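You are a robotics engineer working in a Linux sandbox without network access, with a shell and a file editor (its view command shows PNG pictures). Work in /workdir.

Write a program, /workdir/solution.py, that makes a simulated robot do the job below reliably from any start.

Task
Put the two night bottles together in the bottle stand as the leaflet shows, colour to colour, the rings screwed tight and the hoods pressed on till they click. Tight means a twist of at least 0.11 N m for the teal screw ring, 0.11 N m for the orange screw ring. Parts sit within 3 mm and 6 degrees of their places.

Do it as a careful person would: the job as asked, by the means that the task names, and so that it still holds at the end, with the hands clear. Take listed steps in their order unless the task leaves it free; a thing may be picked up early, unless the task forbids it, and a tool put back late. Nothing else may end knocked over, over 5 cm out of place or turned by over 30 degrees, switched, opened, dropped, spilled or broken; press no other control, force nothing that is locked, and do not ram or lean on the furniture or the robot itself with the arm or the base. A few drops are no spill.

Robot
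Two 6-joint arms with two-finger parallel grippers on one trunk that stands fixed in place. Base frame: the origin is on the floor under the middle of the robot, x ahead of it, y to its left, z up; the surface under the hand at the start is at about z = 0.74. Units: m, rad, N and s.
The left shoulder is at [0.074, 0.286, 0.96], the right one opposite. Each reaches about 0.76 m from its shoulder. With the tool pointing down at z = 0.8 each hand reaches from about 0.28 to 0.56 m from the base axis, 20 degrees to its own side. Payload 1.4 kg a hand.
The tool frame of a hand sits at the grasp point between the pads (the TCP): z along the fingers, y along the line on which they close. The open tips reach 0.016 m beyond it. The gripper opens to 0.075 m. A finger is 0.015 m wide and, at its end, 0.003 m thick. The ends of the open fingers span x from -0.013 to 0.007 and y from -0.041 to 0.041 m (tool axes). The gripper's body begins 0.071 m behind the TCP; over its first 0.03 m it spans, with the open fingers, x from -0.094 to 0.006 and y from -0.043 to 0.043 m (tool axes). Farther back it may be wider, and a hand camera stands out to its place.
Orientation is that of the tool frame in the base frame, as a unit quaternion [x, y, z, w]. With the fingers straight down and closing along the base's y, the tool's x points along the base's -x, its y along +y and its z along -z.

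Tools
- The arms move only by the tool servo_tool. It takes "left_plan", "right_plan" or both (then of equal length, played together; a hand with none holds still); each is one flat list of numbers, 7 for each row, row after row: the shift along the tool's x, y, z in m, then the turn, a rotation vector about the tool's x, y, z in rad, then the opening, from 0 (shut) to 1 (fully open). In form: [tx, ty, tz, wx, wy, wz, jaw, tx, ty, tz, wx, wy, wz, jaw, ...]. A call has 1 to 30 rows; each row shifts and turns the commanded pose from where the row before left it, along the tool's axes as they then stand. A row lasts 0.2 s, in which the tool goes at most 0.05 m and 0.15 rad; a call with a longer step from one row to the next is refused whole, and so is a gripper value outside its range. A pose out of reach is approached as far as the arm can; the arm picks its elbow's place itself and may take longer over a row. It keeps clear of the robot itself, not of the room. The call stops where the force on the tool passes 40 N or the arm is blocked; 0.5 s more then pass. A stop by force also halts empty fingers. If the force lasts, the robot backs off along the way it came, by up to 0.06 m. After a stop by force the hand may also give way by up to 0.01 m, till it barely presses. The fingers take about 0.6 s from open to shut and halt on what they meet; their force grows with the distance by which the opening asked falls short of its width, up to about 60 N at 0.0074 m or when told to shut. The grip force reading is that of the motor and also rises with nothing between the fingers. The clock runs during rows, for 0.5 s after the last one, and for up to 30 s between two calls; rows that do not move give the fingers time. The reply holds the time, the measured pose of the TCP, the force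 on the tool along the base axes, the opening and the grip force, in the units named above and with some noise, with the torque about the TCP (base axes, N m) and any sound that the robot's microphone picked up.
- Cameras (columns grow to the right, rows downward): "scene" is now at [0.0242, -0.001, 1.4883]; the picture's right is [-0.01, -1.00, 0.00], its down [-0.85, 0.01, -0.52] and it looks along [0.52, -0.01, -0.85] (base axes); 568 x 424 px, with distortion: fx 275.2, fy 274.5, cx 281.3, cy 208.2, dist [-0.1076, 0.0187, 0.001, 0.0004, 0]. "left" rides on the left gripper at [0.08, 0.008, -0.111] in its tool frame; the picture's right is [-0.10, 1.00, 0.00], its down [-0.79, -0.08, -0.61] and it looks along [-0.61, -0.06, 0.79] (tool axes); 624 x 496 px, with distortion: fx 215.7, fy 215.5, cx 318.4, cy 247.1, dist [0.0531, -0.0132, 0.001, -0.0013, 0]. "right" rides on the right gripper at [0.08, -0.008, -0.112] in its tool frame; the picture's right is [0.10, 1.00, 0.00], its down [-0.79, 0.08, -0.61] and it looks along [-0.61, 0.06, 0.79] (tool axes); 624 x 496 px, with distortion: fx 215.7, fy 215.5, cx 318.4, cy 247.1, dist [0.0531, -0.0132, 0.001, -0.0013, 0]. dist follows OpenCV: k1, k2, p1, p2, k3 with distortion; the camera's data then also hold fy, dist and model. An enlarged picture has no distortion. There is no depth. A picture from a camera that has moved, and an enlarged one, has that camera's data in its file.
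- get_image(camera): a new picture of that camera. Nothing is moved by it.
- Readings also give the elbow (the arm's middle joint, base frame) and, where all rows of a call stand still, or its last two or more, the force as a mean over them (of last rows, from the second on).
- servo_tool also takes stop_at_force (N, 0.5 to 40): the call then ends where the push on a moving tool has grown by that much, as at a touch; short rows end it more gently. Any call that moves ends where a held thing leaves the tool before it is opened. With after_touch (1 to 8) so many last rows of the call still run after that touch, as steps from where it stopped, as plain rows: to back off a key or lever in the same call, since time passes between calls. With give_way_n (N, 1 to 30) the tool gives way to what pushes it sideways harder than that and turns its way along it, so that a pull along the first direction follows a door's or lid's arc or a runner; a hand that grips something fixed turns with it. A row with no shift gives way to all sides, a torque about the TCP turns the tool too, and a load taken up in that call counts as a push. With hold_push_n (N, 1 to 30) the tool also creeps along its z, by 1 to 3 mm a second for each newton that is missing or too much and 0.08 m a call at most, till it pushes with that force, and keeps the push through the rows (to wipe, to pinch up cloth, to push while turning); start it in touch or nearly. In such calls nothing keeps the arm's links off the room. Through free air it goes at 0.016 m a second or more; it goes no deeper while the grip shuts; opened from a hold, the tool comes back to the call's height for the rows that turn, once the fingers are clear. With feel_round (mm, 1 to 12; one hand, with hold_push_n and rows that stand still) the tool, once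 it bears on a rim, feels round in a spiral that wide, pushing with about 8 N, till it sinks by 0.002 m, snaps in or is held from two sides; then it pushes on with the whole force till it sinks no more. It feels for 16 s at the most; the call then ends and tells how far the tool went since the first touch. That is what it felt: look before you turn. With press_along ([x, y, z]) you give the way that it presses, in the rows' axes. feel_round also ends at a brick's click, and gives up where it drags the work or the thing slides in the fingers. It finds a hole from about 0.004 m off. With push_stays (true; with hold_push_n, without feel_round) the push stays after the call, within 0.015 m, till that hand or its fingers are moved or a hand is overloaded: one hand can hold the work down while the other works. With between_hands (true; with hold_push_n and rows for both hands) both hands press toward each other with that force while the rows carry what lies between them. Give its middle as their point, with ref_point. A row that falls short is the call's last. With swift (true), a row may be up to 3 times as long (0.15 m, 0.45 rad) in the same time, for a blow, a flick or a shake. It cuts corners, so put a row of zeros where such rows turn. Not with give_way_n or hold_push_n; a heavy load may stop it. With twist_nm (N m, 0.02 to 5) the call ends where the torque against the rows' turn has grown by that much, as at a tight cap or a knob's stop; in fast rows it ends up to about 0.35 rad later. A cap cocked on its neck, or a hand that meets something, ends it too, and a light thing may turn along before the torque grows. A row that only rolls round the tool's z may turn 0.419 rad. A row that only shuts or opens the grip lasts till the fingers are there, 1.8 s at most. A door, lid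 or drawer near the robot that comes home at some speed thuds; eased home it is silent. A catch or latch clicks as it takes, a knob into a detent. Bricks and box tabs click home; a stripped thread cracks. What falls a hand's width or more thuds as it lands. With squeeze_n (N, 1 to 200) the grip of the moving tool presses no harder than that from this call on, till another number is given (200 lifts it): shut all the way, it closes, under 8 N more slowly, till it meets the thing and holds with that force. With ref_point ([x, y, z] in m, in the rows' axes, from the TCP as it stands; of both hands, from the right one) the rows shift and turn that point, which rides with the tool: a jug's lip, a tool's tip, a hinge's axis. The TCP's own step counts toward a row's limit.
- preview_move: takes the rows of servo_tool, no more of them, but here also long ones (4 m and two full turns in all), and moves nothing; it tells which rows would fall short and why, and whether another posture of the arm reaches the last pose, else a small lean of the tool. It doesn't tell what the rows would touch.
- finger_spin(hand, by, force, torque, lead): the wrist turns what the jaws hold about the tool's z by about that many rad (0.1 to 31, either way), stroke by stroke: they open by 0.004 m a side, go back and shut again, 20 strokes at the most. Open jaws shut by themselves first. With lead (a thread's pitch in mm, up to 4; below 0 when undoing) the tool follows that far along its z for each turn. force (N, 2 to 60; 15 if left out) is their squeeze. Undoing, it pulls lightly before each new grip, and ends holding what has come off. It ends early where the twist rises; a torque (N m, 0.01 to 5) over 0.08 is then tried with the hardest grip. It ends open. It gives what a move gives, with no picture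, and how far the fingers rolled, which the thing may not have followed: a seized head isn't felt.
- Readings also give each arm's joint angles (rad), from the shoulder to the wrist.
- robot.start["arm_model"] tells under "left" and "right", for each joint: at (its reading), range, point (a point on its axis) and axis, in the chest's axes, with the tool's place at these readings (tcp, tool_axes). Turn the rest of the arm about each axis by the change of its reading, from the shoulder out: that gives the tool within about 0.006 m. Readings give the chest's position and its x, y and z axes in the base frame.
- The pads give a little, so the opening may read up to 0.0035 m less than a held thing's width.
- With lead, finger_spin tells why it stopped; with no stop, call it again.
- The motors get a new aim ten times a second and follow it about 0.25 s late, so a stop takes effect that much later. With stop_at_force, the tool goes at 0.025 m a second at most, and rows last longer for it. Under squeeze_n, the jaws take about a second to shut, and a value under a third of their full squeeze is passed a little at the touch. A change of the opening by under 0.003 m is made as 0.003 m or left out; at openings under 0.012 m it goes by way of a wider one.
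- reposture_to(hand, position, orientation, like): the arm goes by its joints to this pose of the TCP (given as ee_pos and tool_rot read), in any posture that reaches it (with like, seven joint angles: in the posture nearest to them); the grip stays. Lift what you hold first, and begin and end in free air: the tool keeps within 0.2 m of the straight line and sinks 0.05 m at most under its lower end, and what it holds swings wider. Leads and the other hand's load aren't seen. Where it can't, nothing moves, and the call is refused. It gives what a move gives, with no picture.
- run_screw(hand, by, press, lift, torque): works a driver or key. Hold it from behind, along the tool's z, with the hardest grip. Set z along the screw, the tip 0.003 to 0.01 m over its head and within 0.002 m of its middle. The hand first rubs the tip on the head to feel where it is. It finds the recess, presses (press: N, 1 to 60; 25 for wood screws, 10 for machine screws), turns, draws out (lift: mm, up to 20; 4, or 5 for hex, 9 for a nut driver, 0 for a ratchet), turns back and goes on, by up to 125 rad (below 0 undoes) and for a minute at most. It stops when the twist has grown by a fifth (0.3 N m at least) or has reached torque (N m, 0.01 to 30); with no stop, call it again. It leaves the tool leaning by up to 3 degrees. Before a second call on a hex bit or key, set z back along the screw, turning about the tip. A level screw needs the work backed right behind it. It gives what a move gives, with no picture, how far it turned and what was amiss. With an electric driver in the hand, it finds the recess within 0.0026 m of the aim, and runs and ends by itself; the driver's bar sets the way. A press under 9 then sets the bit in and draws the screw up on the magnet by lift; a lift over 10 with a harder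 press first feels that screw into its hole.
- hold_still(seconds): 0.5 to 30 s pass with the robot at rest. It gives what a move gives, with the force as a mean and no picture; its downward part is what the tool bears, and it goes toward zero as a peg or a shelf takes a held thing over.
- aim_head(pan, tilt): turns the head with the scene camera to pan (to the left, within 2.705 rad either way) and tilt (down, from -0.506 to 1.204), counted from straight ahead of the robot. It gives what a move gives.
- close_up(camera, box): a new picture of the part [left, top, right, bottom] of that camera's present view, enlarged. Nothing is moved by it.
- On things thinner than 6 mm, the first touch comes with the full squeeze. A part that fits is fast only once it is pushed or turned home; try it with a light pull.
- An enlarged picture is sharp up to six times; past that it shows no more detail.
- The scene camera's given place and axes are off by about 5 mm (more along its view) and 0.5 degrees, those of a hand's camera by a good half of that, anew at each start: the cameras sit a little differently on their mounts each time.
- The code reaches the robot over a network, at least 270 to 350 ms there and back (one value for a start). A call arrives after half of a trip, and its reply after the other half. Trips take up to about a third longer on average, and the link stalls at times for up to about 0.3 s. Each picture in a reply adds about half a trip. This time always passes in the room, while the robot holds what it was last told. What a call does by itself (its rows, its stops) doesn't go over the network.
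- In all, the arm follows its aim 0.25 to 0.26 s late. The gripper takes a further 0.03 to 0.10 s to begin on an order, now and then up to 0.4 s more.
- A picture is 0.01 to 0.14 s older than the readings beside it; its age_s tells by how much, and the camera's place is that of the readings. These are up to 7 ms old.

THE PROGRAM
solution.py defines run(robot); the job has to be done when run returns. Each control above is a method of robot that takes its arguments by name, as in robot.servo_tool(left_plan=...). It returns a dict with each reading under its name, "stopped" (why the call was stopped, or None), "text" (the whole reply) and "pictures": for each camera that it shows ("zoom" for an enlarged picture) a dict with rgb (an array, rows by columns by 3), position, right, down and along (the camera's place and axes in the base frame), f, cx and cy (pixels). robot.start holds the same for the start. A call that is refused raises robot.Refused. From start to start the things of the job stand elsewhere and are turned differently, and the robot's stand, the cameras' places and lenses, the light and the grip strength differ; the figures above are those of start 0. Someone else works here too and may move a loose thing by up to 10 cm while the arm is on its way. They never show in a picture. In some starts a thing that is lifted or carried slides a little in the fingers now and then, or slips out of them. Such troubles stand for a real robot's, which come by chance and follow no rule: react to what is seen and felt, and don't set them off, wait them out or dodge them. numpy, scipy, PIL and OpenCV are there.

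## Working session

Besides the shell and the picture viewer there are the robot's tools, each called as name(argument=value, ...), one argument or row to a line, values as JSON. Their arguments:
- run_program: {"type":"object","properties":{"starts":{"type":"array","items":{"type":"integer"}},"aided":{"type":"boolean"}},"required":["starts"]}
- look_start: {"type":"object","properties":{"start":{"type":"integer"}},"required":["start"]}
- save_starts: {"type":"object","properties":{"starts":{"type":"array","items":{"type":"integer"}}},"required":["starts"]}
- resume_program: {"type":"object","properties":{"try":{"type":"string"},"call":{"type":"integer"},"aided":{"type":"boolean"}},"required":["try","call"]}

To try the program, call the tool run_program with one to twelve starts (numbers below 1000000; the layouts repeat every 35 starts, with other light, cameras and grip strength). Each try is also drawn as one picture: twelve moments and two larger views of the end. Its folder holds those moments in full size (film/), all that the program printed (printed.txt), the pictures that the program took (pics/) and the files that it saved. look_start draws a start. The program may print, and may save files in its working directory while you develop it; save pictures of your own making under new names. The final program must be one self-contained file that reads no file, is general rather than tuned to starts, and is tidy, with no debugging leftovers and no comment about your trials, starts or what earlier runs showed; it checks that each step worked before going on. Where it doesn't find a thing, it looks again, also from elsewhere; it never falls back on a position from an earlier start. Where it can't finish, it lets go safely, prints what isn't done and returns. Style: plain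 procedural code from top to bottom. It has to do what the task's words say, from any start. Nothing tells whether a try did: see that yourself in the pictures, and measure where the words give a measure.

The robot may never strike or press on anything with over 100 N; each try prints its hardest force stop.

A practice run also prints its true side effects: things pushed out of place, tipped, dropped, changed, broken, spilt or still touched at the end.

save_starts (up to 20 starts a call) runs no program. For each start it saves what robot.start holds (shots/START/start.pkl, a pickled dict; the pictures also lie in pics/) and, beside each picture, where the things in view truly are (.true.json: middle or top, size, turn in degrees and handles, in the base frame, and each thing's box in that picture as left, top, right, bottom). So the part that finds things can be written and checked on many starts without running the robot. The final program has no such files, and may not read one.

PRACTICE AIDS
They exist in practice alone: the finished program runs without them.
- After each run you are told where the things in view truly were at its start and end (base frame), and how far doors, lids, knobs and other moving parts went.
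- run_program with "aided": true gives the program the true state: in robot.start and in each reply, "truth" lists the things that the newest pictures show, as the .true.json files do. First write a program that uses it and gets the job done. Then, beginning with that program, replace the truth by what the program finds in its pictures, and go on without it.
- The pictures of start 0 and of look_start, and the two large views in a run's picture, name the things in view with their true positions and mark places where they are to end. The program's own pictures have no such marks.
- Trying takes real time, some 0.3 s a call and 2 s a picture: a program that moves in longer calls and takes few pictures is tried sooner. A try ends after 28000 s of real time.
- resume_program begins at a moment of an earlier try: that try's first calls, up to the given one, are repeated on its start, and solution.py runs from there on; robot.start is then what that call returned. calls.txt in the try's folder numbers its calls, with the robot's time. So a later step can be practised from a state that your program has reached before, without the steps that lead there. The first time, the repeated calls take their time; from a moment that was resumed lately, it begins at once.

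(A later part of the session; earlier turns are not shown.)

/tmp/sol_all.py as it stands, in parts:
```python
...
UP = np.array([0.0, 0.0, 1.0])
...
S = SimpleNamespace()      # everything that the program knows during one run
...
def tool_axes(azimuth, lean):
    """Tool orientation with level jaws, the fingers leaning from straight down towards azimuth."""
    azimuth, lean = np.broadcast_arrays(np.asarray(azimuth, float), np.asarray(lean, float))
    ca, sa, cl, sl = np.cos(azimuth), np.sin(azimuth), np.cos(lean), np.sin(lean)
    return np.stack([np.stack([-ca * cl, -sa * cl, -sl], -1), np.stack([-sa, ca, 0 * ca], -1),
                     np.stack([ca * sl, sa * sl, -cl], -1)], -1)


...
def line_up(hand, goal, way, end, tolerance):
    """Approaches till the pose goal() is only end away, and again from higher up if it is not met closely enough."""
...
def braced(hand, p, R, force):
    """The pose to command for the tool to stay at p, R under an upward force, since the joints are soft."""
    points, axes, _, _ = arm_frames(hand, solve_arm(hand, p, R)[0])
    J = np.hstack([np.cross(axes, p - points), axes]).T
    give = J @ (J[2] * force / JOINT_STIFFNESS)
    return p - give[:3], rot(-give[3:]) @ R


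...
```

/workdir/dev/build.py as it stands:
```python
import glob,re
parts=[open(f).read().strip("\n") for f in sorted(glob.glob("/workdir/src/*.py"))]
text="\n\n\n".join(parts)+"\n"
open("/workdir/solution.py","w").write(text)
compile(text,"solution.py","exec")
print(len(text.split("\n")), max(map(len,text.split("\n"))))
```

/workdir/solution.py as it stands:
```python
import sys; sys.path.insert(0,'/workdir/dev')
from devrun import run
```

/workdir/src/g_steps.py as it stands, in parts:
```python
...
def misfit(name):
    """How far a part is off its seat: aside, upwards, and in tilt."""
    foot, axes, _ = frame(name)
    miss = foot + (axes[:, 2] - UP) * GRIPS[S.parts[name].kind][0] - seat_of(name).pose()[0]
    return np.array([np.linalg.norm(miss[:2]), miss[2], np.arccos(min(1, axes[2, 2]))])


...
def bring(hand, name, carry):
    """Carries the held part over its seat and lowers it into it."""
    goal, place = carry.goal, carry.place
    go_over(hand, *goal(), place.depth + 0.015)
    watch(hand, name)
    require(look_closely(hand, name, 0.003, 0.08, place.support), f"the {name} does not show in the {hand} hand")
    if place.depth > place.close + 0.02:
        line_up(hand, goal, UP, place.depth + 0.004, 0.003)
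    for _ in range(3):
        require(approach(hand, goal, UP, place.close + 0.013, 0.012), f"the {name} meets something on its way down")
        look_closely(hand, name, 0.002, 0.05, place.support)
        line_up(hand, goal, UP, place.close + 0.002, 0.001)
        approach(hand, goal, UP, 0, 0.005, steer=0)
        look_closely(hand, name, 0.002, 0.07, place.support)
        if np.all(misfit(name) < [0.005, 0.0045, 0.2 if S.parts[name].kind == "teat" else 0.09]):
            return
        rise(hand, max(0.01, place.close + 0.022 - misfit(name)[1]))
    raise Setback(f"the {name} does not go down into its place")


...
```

```bash
cd /workdir; cat > /tmp/e.py <<'E'
p='/workdir/src/g_steps.py';s=open(p).read()
def sub(a,b):
    global s
    assert s.count(a)==1,(s.count(a),a);s=s.replace(a,b)
sub('''    """Carries the held part over its seat and lowers it into it."""
    goal, place = carry.goal, carry.place
''','''    """Carries the held part over its seat and lowers it into it.

    A teat or ring that is down rights itself when it is let go; lifted again, a ring would take the bottle along."""
    goal, place = carry.goal, carry.place
    down = [0.008, 0.0045, 0.2] if S.parts[name].kind in ("teat", "ring") else [0.005, 0.0045, 0.09]

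    def aside():
        """The goal, shifted against the way in which the wrist gives, so that a rim that catches slides in."""
        p, R = goal()
        return p + (braced(hand, p, R, 0.6)[0] - p) * [1, 1, 0], R

''')
sub('''        line_up(hand, goal, UP, place.close + 0.002, 0.001)
''','''        line_up(hand, aside, UP, place.close + 0.002, 0.001)
''')
sub('''        if np.all(misfit(name) < [0.005, 0.0045, 0.2 if S.parts[name].kind == "teat" else 0.09]):
''','''        if np.all(misfit(name) < down):
''')
open(p,'w').write(s)
E
python /tmp/e.py; cd dev; python - <<'E'
from load import *
for lean in (0,10,20,28,36,48,68,90):
    p=np.array([0.45,0.1,0.87]);R=tool_axes(-0.47,np.radians(lean));print(lean,((braced('left',p,R,0.6)[0]-p)*1000).round(2))
E
cd ..; rm -rf src_v7; cp -r src src_v7; python dev/build.py; python -m pyflakes solution.py 2>/dev/null
```

```text
0 [ 0.23 -0.12 -0.37]
10 [-0.13  0.07 -0.33]
20 [-0.5   0.26 -0.42]
28 [-0.76  0.39 -0.59]
36 [-0.98  0.5  -0.82]
48 [-1.18  0.6  -1.26]
68 [-1.11  0.57 -2.01]
90 [-0.5   0.26 -2.5 ]
1920 126
```

```bash
cd /workdir; sed -i 's/braced(hand, p, R, 0.6)/braced(hand, p, R, 0.45)/' src/g_steps.py; rm -rf src_v7; cp -r src src_v7; python dev/build.py; cp solution.py dev/solution_v7.py; grep -n "0.45)\[0\]" solution.py; python -c "import solution"
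```

```text
1920 126
1656:        return p + (braced(hand, p, R, 0.45)[0] - p) * [1, 1, 0], R
```

run_program(
  starts=[200,201,202,203,204,205,206,207,208,209,210,211],
)

```text
start 200: the program ran to its end; ended at 1525 s after 724 calls; force stops 0; side effects: none; picture: runs/047_start200/film.png
truly, at the start (base frame, m): bottle stand middle [0.335, 0.131, 0.758], turned 59.0 degrees; teal wide bottle middle [0.51, 0.267, 0.79], turned -15.0 degrees; vent tube middle [0.596, 0.352, 0.779], turned 173.0 degrees; wide teat middle [0.35, 0.345, 0.759], turned -79.0 degrees; orange wide bottle middle [0.263, -0.114, 0.79], turned -20.0 degrees; vent tube middle [0.38, -0.03, 0.779], turned 175.0 degrees; wide teat middle [0.452, -0.102, 0.759], turned -139.0 degrees; teal screw ring middle [0.422, 0.465, 0.748], turned -55.0 degrees; teal bottle hood middle [0.598, 0.462, 0.767], turned 169.0 degrees; orange screw ring middle [0.456, -0.23, 0.748], turned 173.0 degrees; orange bottle hood middle [0.653, -0.136, 0.767], turned 6.0 degrees; tube holder middle [0.57, 0.1, 0.777], turned -90.0 degrees
truly, at the end (base frame, m): bottle stand middle [0.335, 0.131, 0.758], turned 59.0 degrees; teal wide bottle middle [0.301, 0.087, 0.802], turned -166.0 degrees; vent tube middle [0.361, 0.181, 0.825], turned 125.0 degrees; wide teat middle [0.361, 0.181, 0.873], turned -124.0 degrees; orange wide bottle middle [0.361, 0.182, 0.802], turned 30.0 degrees; vent tube middle [0.301, 0.087, 0.825], turned 173.0 degrees; teal screw ring middle [0.301, 0.087, 0.852], turned 133.0 degrees; teal bottle hood middle [0.301, 0.087, 0.874], turned 89.0 degrees; orange screw ring middle [0.361, 0.182, 0.852], turned 112.0 degrees; orange bottle hood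 middle [0.361, 0.182, 0.874], turned 75.0 degrees
Both bottles are put together.

start 201: the program ran to its end; ended at 1589 s after 768 calls; force stops 0; side effects: none; picture: runs/047_start201/film.png
truly, at the start (base frame, m): bottle stand middle [0.504, 0.1, 0.758], turned -90.0 degrees; teal wide bottle middle [0.391, -0.007, 0.79], turned 83.0 degrees; vent tube middle [0.592, 0.1, 0.754], turned 59.0 degrees; wide teat middle [0.403, 0.415, 0.759], turned -148.0 degrees; orange wide bottle middle [0.44, -0.273, 0.79], turned -38.0 degrees; vent tube middle [0.666, 0.269, 0.779], turned -13.0 degrees; wide teat middle [0.385, -0.147, 0.759], turned 116.0 degrees; teal screw ring middle [0.36, 0.153, 0.748], turned -22.0 degrees; teal bottle hood middle [0.495, 0.293, 0.767], turned -17.0 degrees; orange screw ring middle [0.633, -0.181, 0.748], turned -41.0 degrees; orange bottle hood middle [0.528, -0.081, 0.767], turned 126.0 degrees; tube holder middle [0.639, 0.145, 0.777], turned -85.0 degrees
truly, at the end (base frame, m): bottle stand middle [0.505, 0.1, 0.758], turned -90.0 degrees; teal wide bottle middle [0.511, 0.156, 0.802], turned 85.0 degrees; vent tube middle [0.51, 0.044, 0.825], turned -43.0 degrees; orange wide bottle middle [0.511, 0.045, 0.802], turned -18.0 degrees; vent tube middle [0.511, 0.156, 0.825], turned -51.0 degrees; wide teat middle [0.51, 0.044, 0.873], turned 113.0 degrees; teal screw ring middle [0.511, 0.156, 0.852], turned -119.0 degrees; teal bottle hood middle [0.511, 0.156, 0.874], turned -37.0 degrees; orange screw ring middle [0.511, 0.045, 0.852], turned -121.0 degrees; orange bottle hood middle [0.511, 0.045, 0.874], turned 146.0 degrees
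Both bottles are put together.

start 202: the program ran to its end; ended at 1467 s after 690 calls; force stops 0; side effects: none; picture: runs/047_start202/film.png
truly, at the start (base frame, m): bottle stand middle [0.366, -0.088, 0.758], turned -179.0 degrees; teal wide bottle middle [0.577, 0.12, 0.79], turned -149.0 degrees; vent tube middle [0.431, 0.191, 0.779], turned -177.0 degrees; wide teat middle [0.459, 0.067, 0.759], turned -149.0 degrees; orange wide bottle middle [0.404, -0.224, 0.79], turned -134.0 degrees; vent tube middle [0.518, -0.029, 0.779], turned 105.0 degrees; wide teat middle [0.614, -0.109, 0.759], turned 23.0 degrees; teal screw ring middle [0.449, 0.275, 0.748], turned -72.0 degrees; teal bottle hood middle [0.584, 0.31, 0.767], turned 116.0 degrees; orange screw ring middle [0.608, -0.25, 0.748], turned -107.0 degrees; orange bottle hood middle [0.477, -0.318, 0.767], turned -159.0 degrees
truly, at the end (base frame, m): bottle stand middle [0.366, -0.087, 0.758], turned -179.0 degrees; teal wide bottle middle [0.423, -0.094, 0.802], turned 164.0 degrees; vent tube middle [0.31, -0.094, 0.825], turned 133.0 degrees; wide teat middle [0.31, -0.095, 0.873], turned 167.0 degrees; orange wide bottle middle [0.31, -0.094, 0.802], turned -100.0 degrees; vent tube middle [0.422, -0.093, 0.825], turned -84.0 degrees; teal screw ring middle [0.423, -0.094, 0.852], turned 130.0 degrees; teal bottle hood middle [0.423, -0.094, 0.874], turned 66.0 degrees; orange screw ring middle [0.31, -0.094, 0.852], turned 178.0 degrees; orange bottle hood middle [0.31, -0.094, 0.874], turned -119.0 degrees
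the teal tube is not where it should be
no longer in the same place: teal hood
Both bottles are put together.

start 203: the program ran to its end; ended at 1497 s after 687 calls; force stops 0; side effects: none; picture: runs/047_start203/film.png
truly, at the start (base frame, m): bottle stand middle [0.31, 0.098, 0.758], turned 31.0 degrees; teal wide bottle middle [0.532, 0.212, 0.79], turned -144.0 degrees; vent tube middle [0.546, 0.127, 0.779], turned -40.0 degrees; wide teat middle [0.415, -0.099, 0.759], turned -65.0 degrees; orange wide bottle middle [0.399, -0.322, 0.79], turned -108.0 degrees; vent tube middle [0.38, -0.182, 0.754], turned 15.0 degrees; wide teat middle [0.57, -0.272, 0.759], turned -116.0 degrees; teal screw ring middle [0.422, 0.316, 0.748], turned -54.0 degrees; teal bottle hood middle [0.561, 0.34, 0.767], turned 50.0 degrees; orange screw ring middle [0.372, -0.232, 0.748], turned -111.0 degrees; orange bottle hood middle [0.532, -0.113, 0.767], turned -80.0 degrees; tube holder middle [0.524, 0.073, 0.777], turned -64.0 degrees
truly, at the end (base frame, m): bottle stand middle [0.311, 0.098, 0.758], turned 31.0 degrees; teal wide bottle middle [0.261, 0.074, 0.802], turned -91.0 degrees; vent tube middle [0.357, 0.132, 0.825], turned -78.0 degrees; orange wide bottle middle [0.357, 0.131, 0.802], turned -64.0 degrees; vent tube middle [0.262, 0.074, 0.825], turned -105.0 degrees; wide teat middle [0.357, 0.13, 0.873], turned -78.0 degrees; teal screw ring middle [0.261, 0.074, 0.852], turned 148.0 degrees; teal bottle hood middle [0.261, 0.074, 0.874], turned -1.0 degrees; orange screw ring middle [0.357, 0.131, 0.852], turned -169.0 degrees; orange bottle hood middle [0.357, 0.131, 0.874], turned -51.0 degrees
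Both bottles are put together.

start 204: the program ran to its end; ended at 1398 s after 665 calls; force stops 0; side effects: none; picture: runs/047_start204/film.png
truly, at the start (base frame, m): bottle stand middle [0.416, 0.028, 0.758], turned 7.0 degrees; teal wide bottle middle [0.471, 0.397, 0.79], turned 165.0 degrees; vent tube middle [0.472, 0.271, 0.779], turned 20.0 degrees; wide teat middle [0.28, 0.227, 0.759], turned -162.0 degrees; orange wide bottle middle [0.623, -0.308, 0.79], turned -18.0 degrees; vent tube middle [0.493, -0.122, 0.779], turned 110.0 degrees; wide teat middle [0.422, -0.137, 0.759], turned 160.0 degrees; teal screw ring middle [0.492, 0.181, 0.748], turned -64.0 degrees; teal bottle hood middle [0.356, 0.14, 0.767], turned -85.0 degrees; orange screw ring middle [0.367, -0.235, 0.748], turned 2.0 degrees; orange bottle hood middle [0.534, -0.228, 0.767], turned -108.0 degrees; tube holder middle [0.57, 0.05, 0.777], turned -90.0 degrees; leaflet middle [0.729, 0.043, 0.873], turned -87.0 degrees
truly, at the end (base frame, m): bottle stand middle [0.417, 0.028, 0.758], turned 7.0 degrees; teal wide bottle middle [0.362, 0.029, 0.802], turned 98.0 degrees; vent tube middle [0.474, 0.039, 0.825], turned -23.0 degrees; wide teat middle [0.473, 0.039, 0.873], turned -134.0 degrees; orange wide bottle middle [0.474, 0.041, 0.802], turned 7.0 degrees; vent tube middle [0.363, 0.029, 0.825], turned 124.0 degrees; teal screw ring middle [0.362, 0.029, 0.852], turned 180.0 degrees; teal bottle hood middle [0.362, 0.029, 0.874], turned -165.0 degrees; orange screw ring middle [0.474, 0.04, 0.852], turned -74.0 degrees; orange bottle hood middle [0.474, 0.04, 0.874], turned -77.0 degrees
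Both bottles are put together.

start 205: the program ran to its end; ended at 1550 s after 756 calls; force stops 0; side effects: none; picture: runs/047_start205/film.png
truly, at the start (base frame, m): bottle stand middle [0.504, 0.0, 0.758], turned -90.0 degrees; teal wide bottle middle [0.61, 0.116, 0.79], turned 162.0 degrees; vent tube middle [0.392, 0.135, 0.779], turned -124.0 degrees; wide teat middle [0.404, -0.079, 0.759], turned -159.0 degrees; orange wide bottle middle [0.516, -0.176, 0.79], turned 129.0 degrees; vent tube middle [0.355, -0.201, 0.779], turned 149.0 degrees; wide teat middle [0.624, -0.202, 0.759], turned 30.0 degrees; teal screw ring middle [0.326, 0.174, 0.748], turned 139.0 degrees; teal bottle hood middle [0.58, 0.276, 0.767], turned -75.0 degrees; orange screw ring middle [0.374, -0.254, 0.748], turned -154.0 degrees; orange bottle hood middle [0.568, -0.315, 0.767], turned 66.0 degrees; tube holder middle [0.62, 0.0, 0.777], turned -90.0 degrees
truly, at the end (base frame, m): bottle stand middle [0.506, 0.001, 0.758], turned -90.0 degrees; teal wide bottle middle [0.512, 0.057, 0.802], turned 139.0 degrees; vent tube middle [0.513, 0.057, 0.825], turned -137.0 degrees; orange wide bottle middle [0.512, -0.055, 0.802], turned 107.0 degrees; vent tube middle [0.513, -0.056, 0.825], turned 127.0 degrees; wide teat middle [0.512, -0.056, 0.873], turned 17.0 degrees; teal screw ring middle [0.512, 0.057, 0.852], turned 96.0 degrees; teal bottle hood middle [0.512, 0.057, 0.874], turned -105.0 degrees; orange screw ring middle [0.512, -0.055, 0.852], turned 103.0 degrees; orange bottle hood middle [0.512, -0.055, 0.874], turned 96.0 degrees
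the teal ring is not where it should be
Both bottles are put together.

start 206: the program ran to its end; ended at 1455 s after 668 calls; force stops 0; side effects: none; picture: runs/047_start206/film.png
truly, at the start (base frame, m): bottle stand middle [0.454, 0.1, 0.758], turned -90.0 degrees; teal wide bottle middle [0.588, 0.229, 0.79], turned 117.0 degrees; vent tube middle [0.347, -0.016, 0.779], turned 121.0 degrees; wide teat middle [0.446, 0.421, 0.759], turned -28.0 degrees; orange wide bottle middle [0.619, -0.039, 0.79], turned 84.0 degrees; vent tube middle [0.491, -0.083, 0.779], turned 68.0 degrees; wide teat middle [0.353, -0.108, 0.759], turned 164.0 degrees; teal screw ring middle [0.542, 0.325, 0.748], turned -145.0 degrees; teal bottle hood middle [0.266, 0.292, 0.767], turned -144.0 degrees; orange screw ring middle [0.375, -0.193, 0.748], turned 1.0 degrees; orange bottle hood middle [0.551, -0.175, 0.767], turned 21.0 degrees; tube holder middle [0.57, 0.1, 0.777], turned -90.0 degrees
truly, at the end (base frame, m): bottle stand middle [0.454, 0.1, 0.758], turned -90.0 degrees; teal wide bottle middle [0.461, 0.158, 0.802], turned 91.0 degrees; vent tube middle [0.461, 0.158, 0.825], turned 132.0 degrees; orange wide bottle middle [0.461, 0.045, 0.802], turned 69.0 degrees; vent tube middle [0.461, 0.046, 0.825], turned 63.0 degrees; wide teat middle [0.46, 0.046, 0.873], turned 169.0 degrees; teal screw ring middle [0.461, 0.158, 0.852], turned 90.0 degrees; teal bottle hood middle [0.461, 0.158, 0.874], turned 16.0 degrees; orange screw ring middle [0.461, 0.045, 0.852], turned -83.0 degrees; orange bottle hood middle [0.461, 0.045, 0.874], turned 51.0 degrees
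Both bottles are put together.

start 207: the program ran to its end; ended at 1350 s after 652 calls; force stops 0; side effects: none; picture: runs/047_start207/film.png
truly, at the start (base frame, m): bottle stand middle [0.454, 0.15, 0.758], turned -90.0 degrees; teal wide bottle middle [0.567, 0.359, 0.79], turned -176.0 degrees; vent tube middle [0.419, 0.447, 0.779], turned 166.0 degrees; wide teat middle [0.43, 0.297, 0.759], turned -174.0 degrees; orange wide bottle middle [0.325, 0.035, 0.79], turned -40.0 degrees; vent tube middle [0.362, 0.162, 0.779], turned -18.0 degrees; wide teat middle [0.528, -0.035, 0.759], turned 41.0 degrees; teal screw ring middle [0.353, 0.327, 0.748], turned -169.0 degrees; teal bottle hood middle [0.542, 0.486, 0.767], turned 84.0 degrees; orange screw ring middle [0.48, -0.256, 0.748], turned 54.0 degrees; orange bottle hood middle [0.322, -0.12, 0.767], turned 138.0 degrees; tube holder middle [0.57, 0.15, 0.777], turned -90.0 degrees
truly, at the end (base frame, m): bottle stand middle [0.455, 0.15, 0.758], turned -90.0 degrees; teal wide bottle middle [0.462, 0.207, 0.802], turned 152.0 degrees; vent tube middle [0.462, 0.094, 0.825], turned 91.0 degrees; orange wide bottle middle [0.462, 0.095, 0.802], turned -147.0 degrees; vent tube middle [0.463, 0.207, 0.825], turned -15.0 degrees; wide teat middle [0.462, 0.094, 0.873], turned 16.0 degrees; teal screw ring middle [0.462, 0.207, 0.852], turned 81.0 degrees; teal bottle hood middle [0.462, 0.207, 0.874], turned 64.0 degrees; orange screw ring middle [0.462, 0.095, 0.852], turned -13.0 degrees; orange bottle hood middle [0.462, 0.095, 0.874], turned 168.0 degrees
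Both bottles are put together.

start 208: the program ran to its end; ended at 1454 s after 699 calls; force stops 0; side effects: none; picture: runs/047_start208/film.png
truly, at the start (base frame, m): bottle stand middle [0.419, 0.052, 0.758], turned 0.0 degrees; teal wide bottle middle [0.59, 0.068, 0.79], turned 18.0 degrees; vent tube middle [0.375, 0.164, 0.779], turned 128.0 degrees; wide teat middle [0.634, 0.216, 0.759], turned 82.0 degrees; orange wide bottle middle [0.505, -0.17, 0.79], turned 124.0 degrees; vent tube middle [0.538, -0.36, 0.779], turned 94.0 degrees; wide teat middle [0.445, -0.267, 0.759], turned 106.0 degrees; teal screw ring middle [0.576, 0.342, 0.748], turned 172.0 degrees; teal bottle hood middle [0.5, 0.192, 0.767], turned -102.0 degrees; orange screw ring middle [0.463, -0.345, 0.748], turned 158.0 degrees; orange bottle hood middle [0.307, -0.204, 0.767], turned 37.0 degrees; tube holder middle [0.57, -0.05, 0.777], turned -90.0 degrees
truly, at the end (base frame, m): bottle stand middle [0.419, 0.052, 0.758], turned 0.0 degrees; teal wide bottle middle [0.363, 0.059, 0.802], turned -16.0 degrees; vent tube middle [0.476, 0.058, 0.825], turned 96.0 degrees; wide teat middle [0.476, 0.058, 0.873], turned 57.0 degrees; orange wide bottle middle [0.476, 0.058, 0.802], turned 129.0 degrees; vent tube middle [0.363, 0.059, 0.825], turned 138.0 degrees; teal screw ring middle [0.363, 0.059, 0.852], turned 27.0 degrees; teal bottle hood middle [0.363, 0.059, 0.874], turned -132.0 degrees; orange screw ring middle [0.476, 0.058, 0.852], turned 92.0 degrees; orange bottle hood middle [0.476, 0.058, 0.874], turned 71.0 degrees
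the orange hood is not where it should be
Both bottles are put together.

start 209: the program ran to its end; ended at 1614 s after 770 calls; force stops 0; side effects: none; picture: runs/047_start209/film.png
truly, at the start (base frame, m): bottle stand middle [0.432, 0.064, 0.758], turned -87.0 degrees; teal wide bottle middle [0.642, 0.41, 0.79], turned 125.0 degrees; vent tube middle [0.515, 0.037, 0.754], turned 176.0 degrees; wide teat middle [0.381, 0.355, 0.759], turned -137.0 degrees; orange wide bottle middle [0.519, -0.118, 0.79], turned -107.0 degrees; vent tube middle [0.371, 0.217, 0.779], turned 92.0 degrees; wide teat middle [0.312, 0.021, 0.759], turned -163.0 degrees; teal screw ring middle [0.447, 0.251, 0.748], turned 17.0 degrees; teal bottle hood middle [0.539, 0.235, 0.767], turned 145.0 degrees; orange screw ring middle [0.489, -0.29, 0.748], turned -107.0 degrees; orange bottle hood middle [0.718, -0.167, 0.767], turned 14.0 degrees; tube holder middle [0.565, 0.09, 0.777], turned -60.0 degrees; leaflet middle [0.769, 0.11, 0.873], turned -91.0 degrees
truly, at the end (base frame, m): bottle stand middle [0.433, 0.064, 0.758], turned -87.0 degrees; teal wide bottle middle [0.437, 0.121, 0.802], turned 73.0 degrees; vent tube middle [0.442, 0.01, 0.825], turned -84.0 degrees; wide teat middle [0.442, 0.009, 0.873], turned -178.0 degrees; orange wide bottle middle [0.442, 0.009, 0.802], turned -104.0 degrees; vent tube middle [0.437, 0.121, 0.825], turned 72.0 degrees; teal screw ring middle [0.437, 0.121, 0.852], turned -93.0 degrees; teal bottle hood middle [0.437, 0.121, 0.874], turned 135.0 degrees; orange screw ring middle [0.442, 0.009, 0.852], turned -175.0 degrees; orange bottle hood middle [0.442, 0.009, 0.874], turned 24.0 degrees
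the teal teat is not where it should be
Both bottles are put together.

start 210: the program ran to its end; ended at 1411 s after 651 calls; force stops 0; side effects: none; picture: runs/047_start210/film.png
truly, at the start (base frame, m): bottle stand middle [0.371, 0.025, 0.758], turned -105.0 degrees; teal wide bottle middle [0.509, -0.089, 0.79], turned 102.0 degrees; vent tube middle [0.451, -0.321, 0.779], turned 59.0 degrees; wide teat middle [0.541, 0.184, 0.759], turned -144.0 degrees; orange wide bottle middle [0.607, -0.188, 0.79], turned -50.0 degrees; vent tube middle [0.692, -0.36, 0.779], turned -168.0 degrees; wide teat middle [0.48, -0.208, 0.759], turned -129.0 degrees; teal screw ring middle [0.363, 0.203, 0.748], turned 88.0 degrees; teal bottle hood middle [0.676, 0.214, 0.767], turned 79.0 degrees; orange screw ring middle [0.554, -0.413, 0.748], turned -81.0 degrees; orange bottle hood middle [0.572, -0.324, 0.767], turned 85.0 degrees; tube holder middle [0.62, -0.05, 0.777], turned -90.0 degrees
truly, at the end (base frame, m): bottle stand middle [0.371, 0.025, 0.758], turned -105.0 degrees; teal wide bottle middle [0.393, 0.078, 0.802], turned 120.0 degrees; vent tube middle [0.362, -0.03, 0.825], turned 86.0 degrees; orange wide bottle middle [0.363, -0.029, 0.802], turned -34.0 degrees; vent tube middle [0.392, 0.078, 0.825], turned -127.0 degrees; wide teat middle [0.362, -0.03, 0.873], turned -112.0 degrees; teal screw ring middle [0.393, 0.078, 0.852], turned -34.0 degrees; teal bottle hood middle [0.393, 0.078, 0.874], turned 60.0 degrees; orange screw ring middle [0.363, -0.029, 0.852], turned -139.0 degrees; orange bottle hood middle [0.363, -0.029, 0.874], turned 124.0 degrees
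Both bottles are put together.

start 211: the program ran to its end; ended at 1466 s after 661 calls; force stops 0; side effects: none; picture: runs/047_start211/film.png
truly, at the start (base frame, m): bottle stand middle [0.366, 0.061, 0.758], turned -23.0 degrees; teal wide bottle middle [0.418, 0.22, 0.79], turned -102.0 degrees; vent tube middle [0.619, 0.217, 0.779], turned 24.0 degrees; wide teat middle [0.613, 0.296, 0.759], turned 34.0 degrees; orange wide bottle middle [0.617, -0.094, 0.79], turned 62.0 degrees; vent tube middle [0.543, -0.275, 0.779], turned -17.0 degrees; wide teat middle [0.351, -0.191, 0.759], turned -84.0 degrees; teal screw ring middle [0.524, 0.214, 0.748], turned 133.0 degrees; teal bottle hood middle [0.487, 0.312, 0.767], turned 102.0 degrees; orange screw ring middle [0.427, -0.088, 0.748], turned -176.0 degrees; orange bottle hood middle [0.435, -0.287, 0.767], turned 18.0 degrees; tube holder middle [0.57, 0.05, 0.777], turned -90.0 degrees
truly, at the end (base frame, m): bottle stand middle [0.366, 0.061, 0.758], turned -23.0 degrees; teal wide bottle middle [0.317, 0.087, 0.802], turned 157.0 degrees; vent tube middle [0.418, 0.044, 0.825], turned -24.0 degrees; wide teat middle [0.418, 0.044, 0.873], turned -43.0 degrees; orange wide bottle middle [0.419, 0.044, 0.802], turned 72.0 degrees; vent tube middle [0.318, 0.087, 0.825], turned 24.0 degrees; teal screw ring middle [0.317, 0.087, 0.852], turned -6.0 degrees; teal bottle hood middle [0.317, 0.087, 0.874], turned 63.0 degrees; orange screw ring middle [0.419, 0.044, 0.852], turned 85.0 degrees; orange bottle hood middle [0.419, 0.044, 0.874], turned 57.0 degrees
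no longer in the same place: teal bottle
Both bottles are put together.
```

```bash
cd /workdir; ls runs/047_start200 runs/047_start200/film; cat runs/047_start200/printed.txt; tail -3 runs/047_start200/calls.txt; cmp solution.py runs/047_start200/solution.py && echo same
```

```text
runs/047_start200:
calls.txt
film
film.png
pics
printed.txt
solution.py

runs/047_start200/film:
00_0s.png
01_55s.png
02_95s.png
03_154s.png
04_247s.png
05_352s.png
06_548s.png
07_721s.png
08_887s.png
09_1101s.png
10_1288s.png
11_1525s.png
Both bottles are put together.
722 1523.8 s servo_tool
723 1524.1 s close_up
724 1524.7 s close_up
same
```

View /workdir/runs/047_start209/film.png

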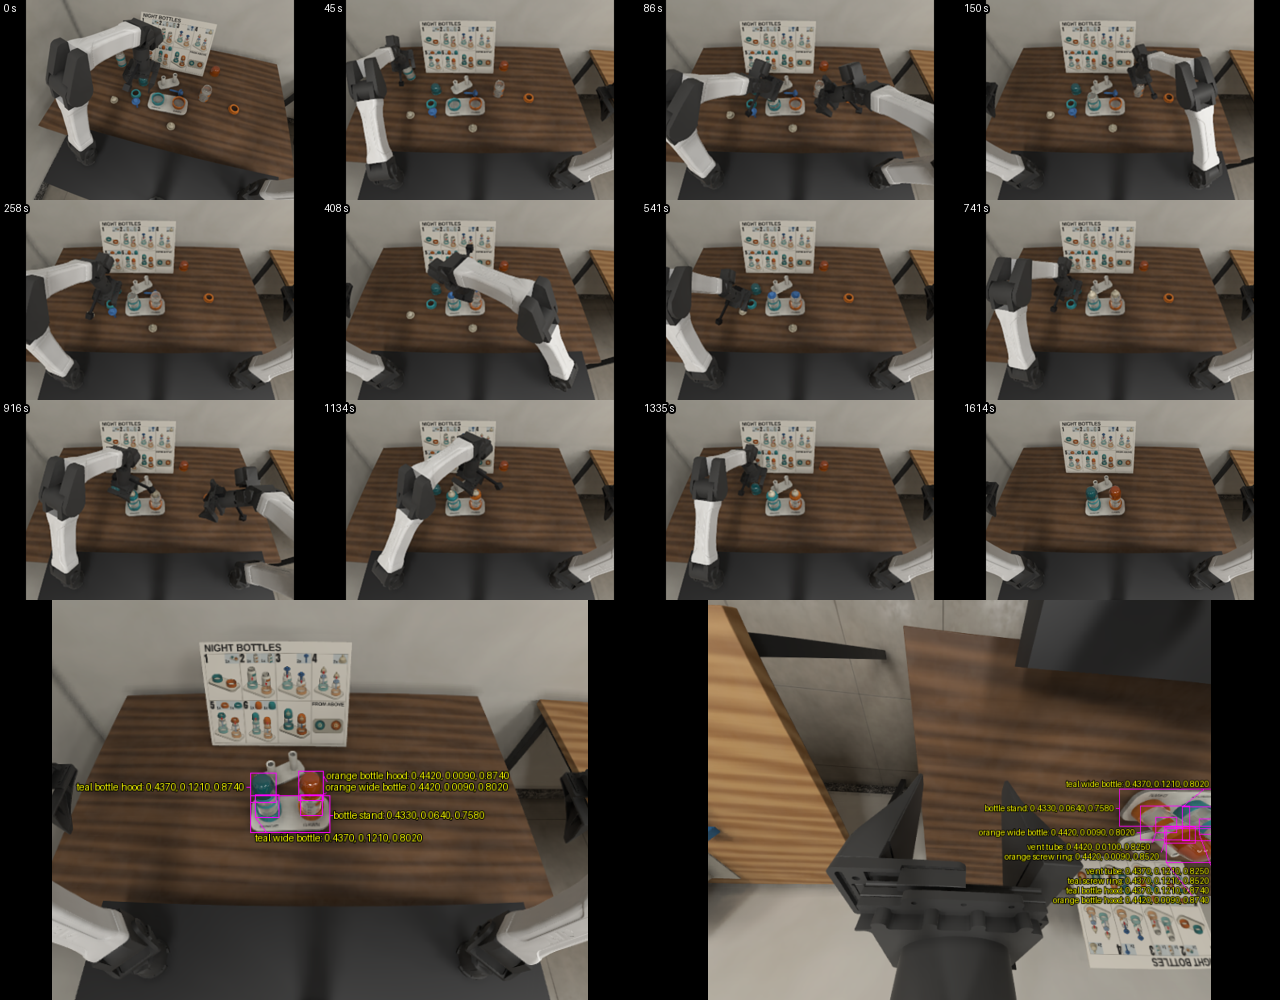

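```bash
cd /workdir && cmp solution.py dev/solution_v7.py && wc -l solution.py && ls runs | tail -15 && ls runs/047_start209 && ls runs/047_start209/film && grep -n "open(\|np.load\|imread\|imwrite\|pickle\|truth" solution.py
```

```text
1919 solution.py
044_start136
045_start110
046_start136
047_start200
047_start201
047_start202
047_start203
047_start204
047_start205
047_start206
047_start207
047_start208
047_start209
047_start210
047_start211
calls.txt
film
film.png
pics
printed.txt
solution.py
00_0s.png
01_45s.png
02_86s.png
03_150s.png
04_258s.png
05_408s.png
06_541s.png
07_741s.png
08_916s.png
09_1134s.png
10_1335s.png
11_1614s.png
```

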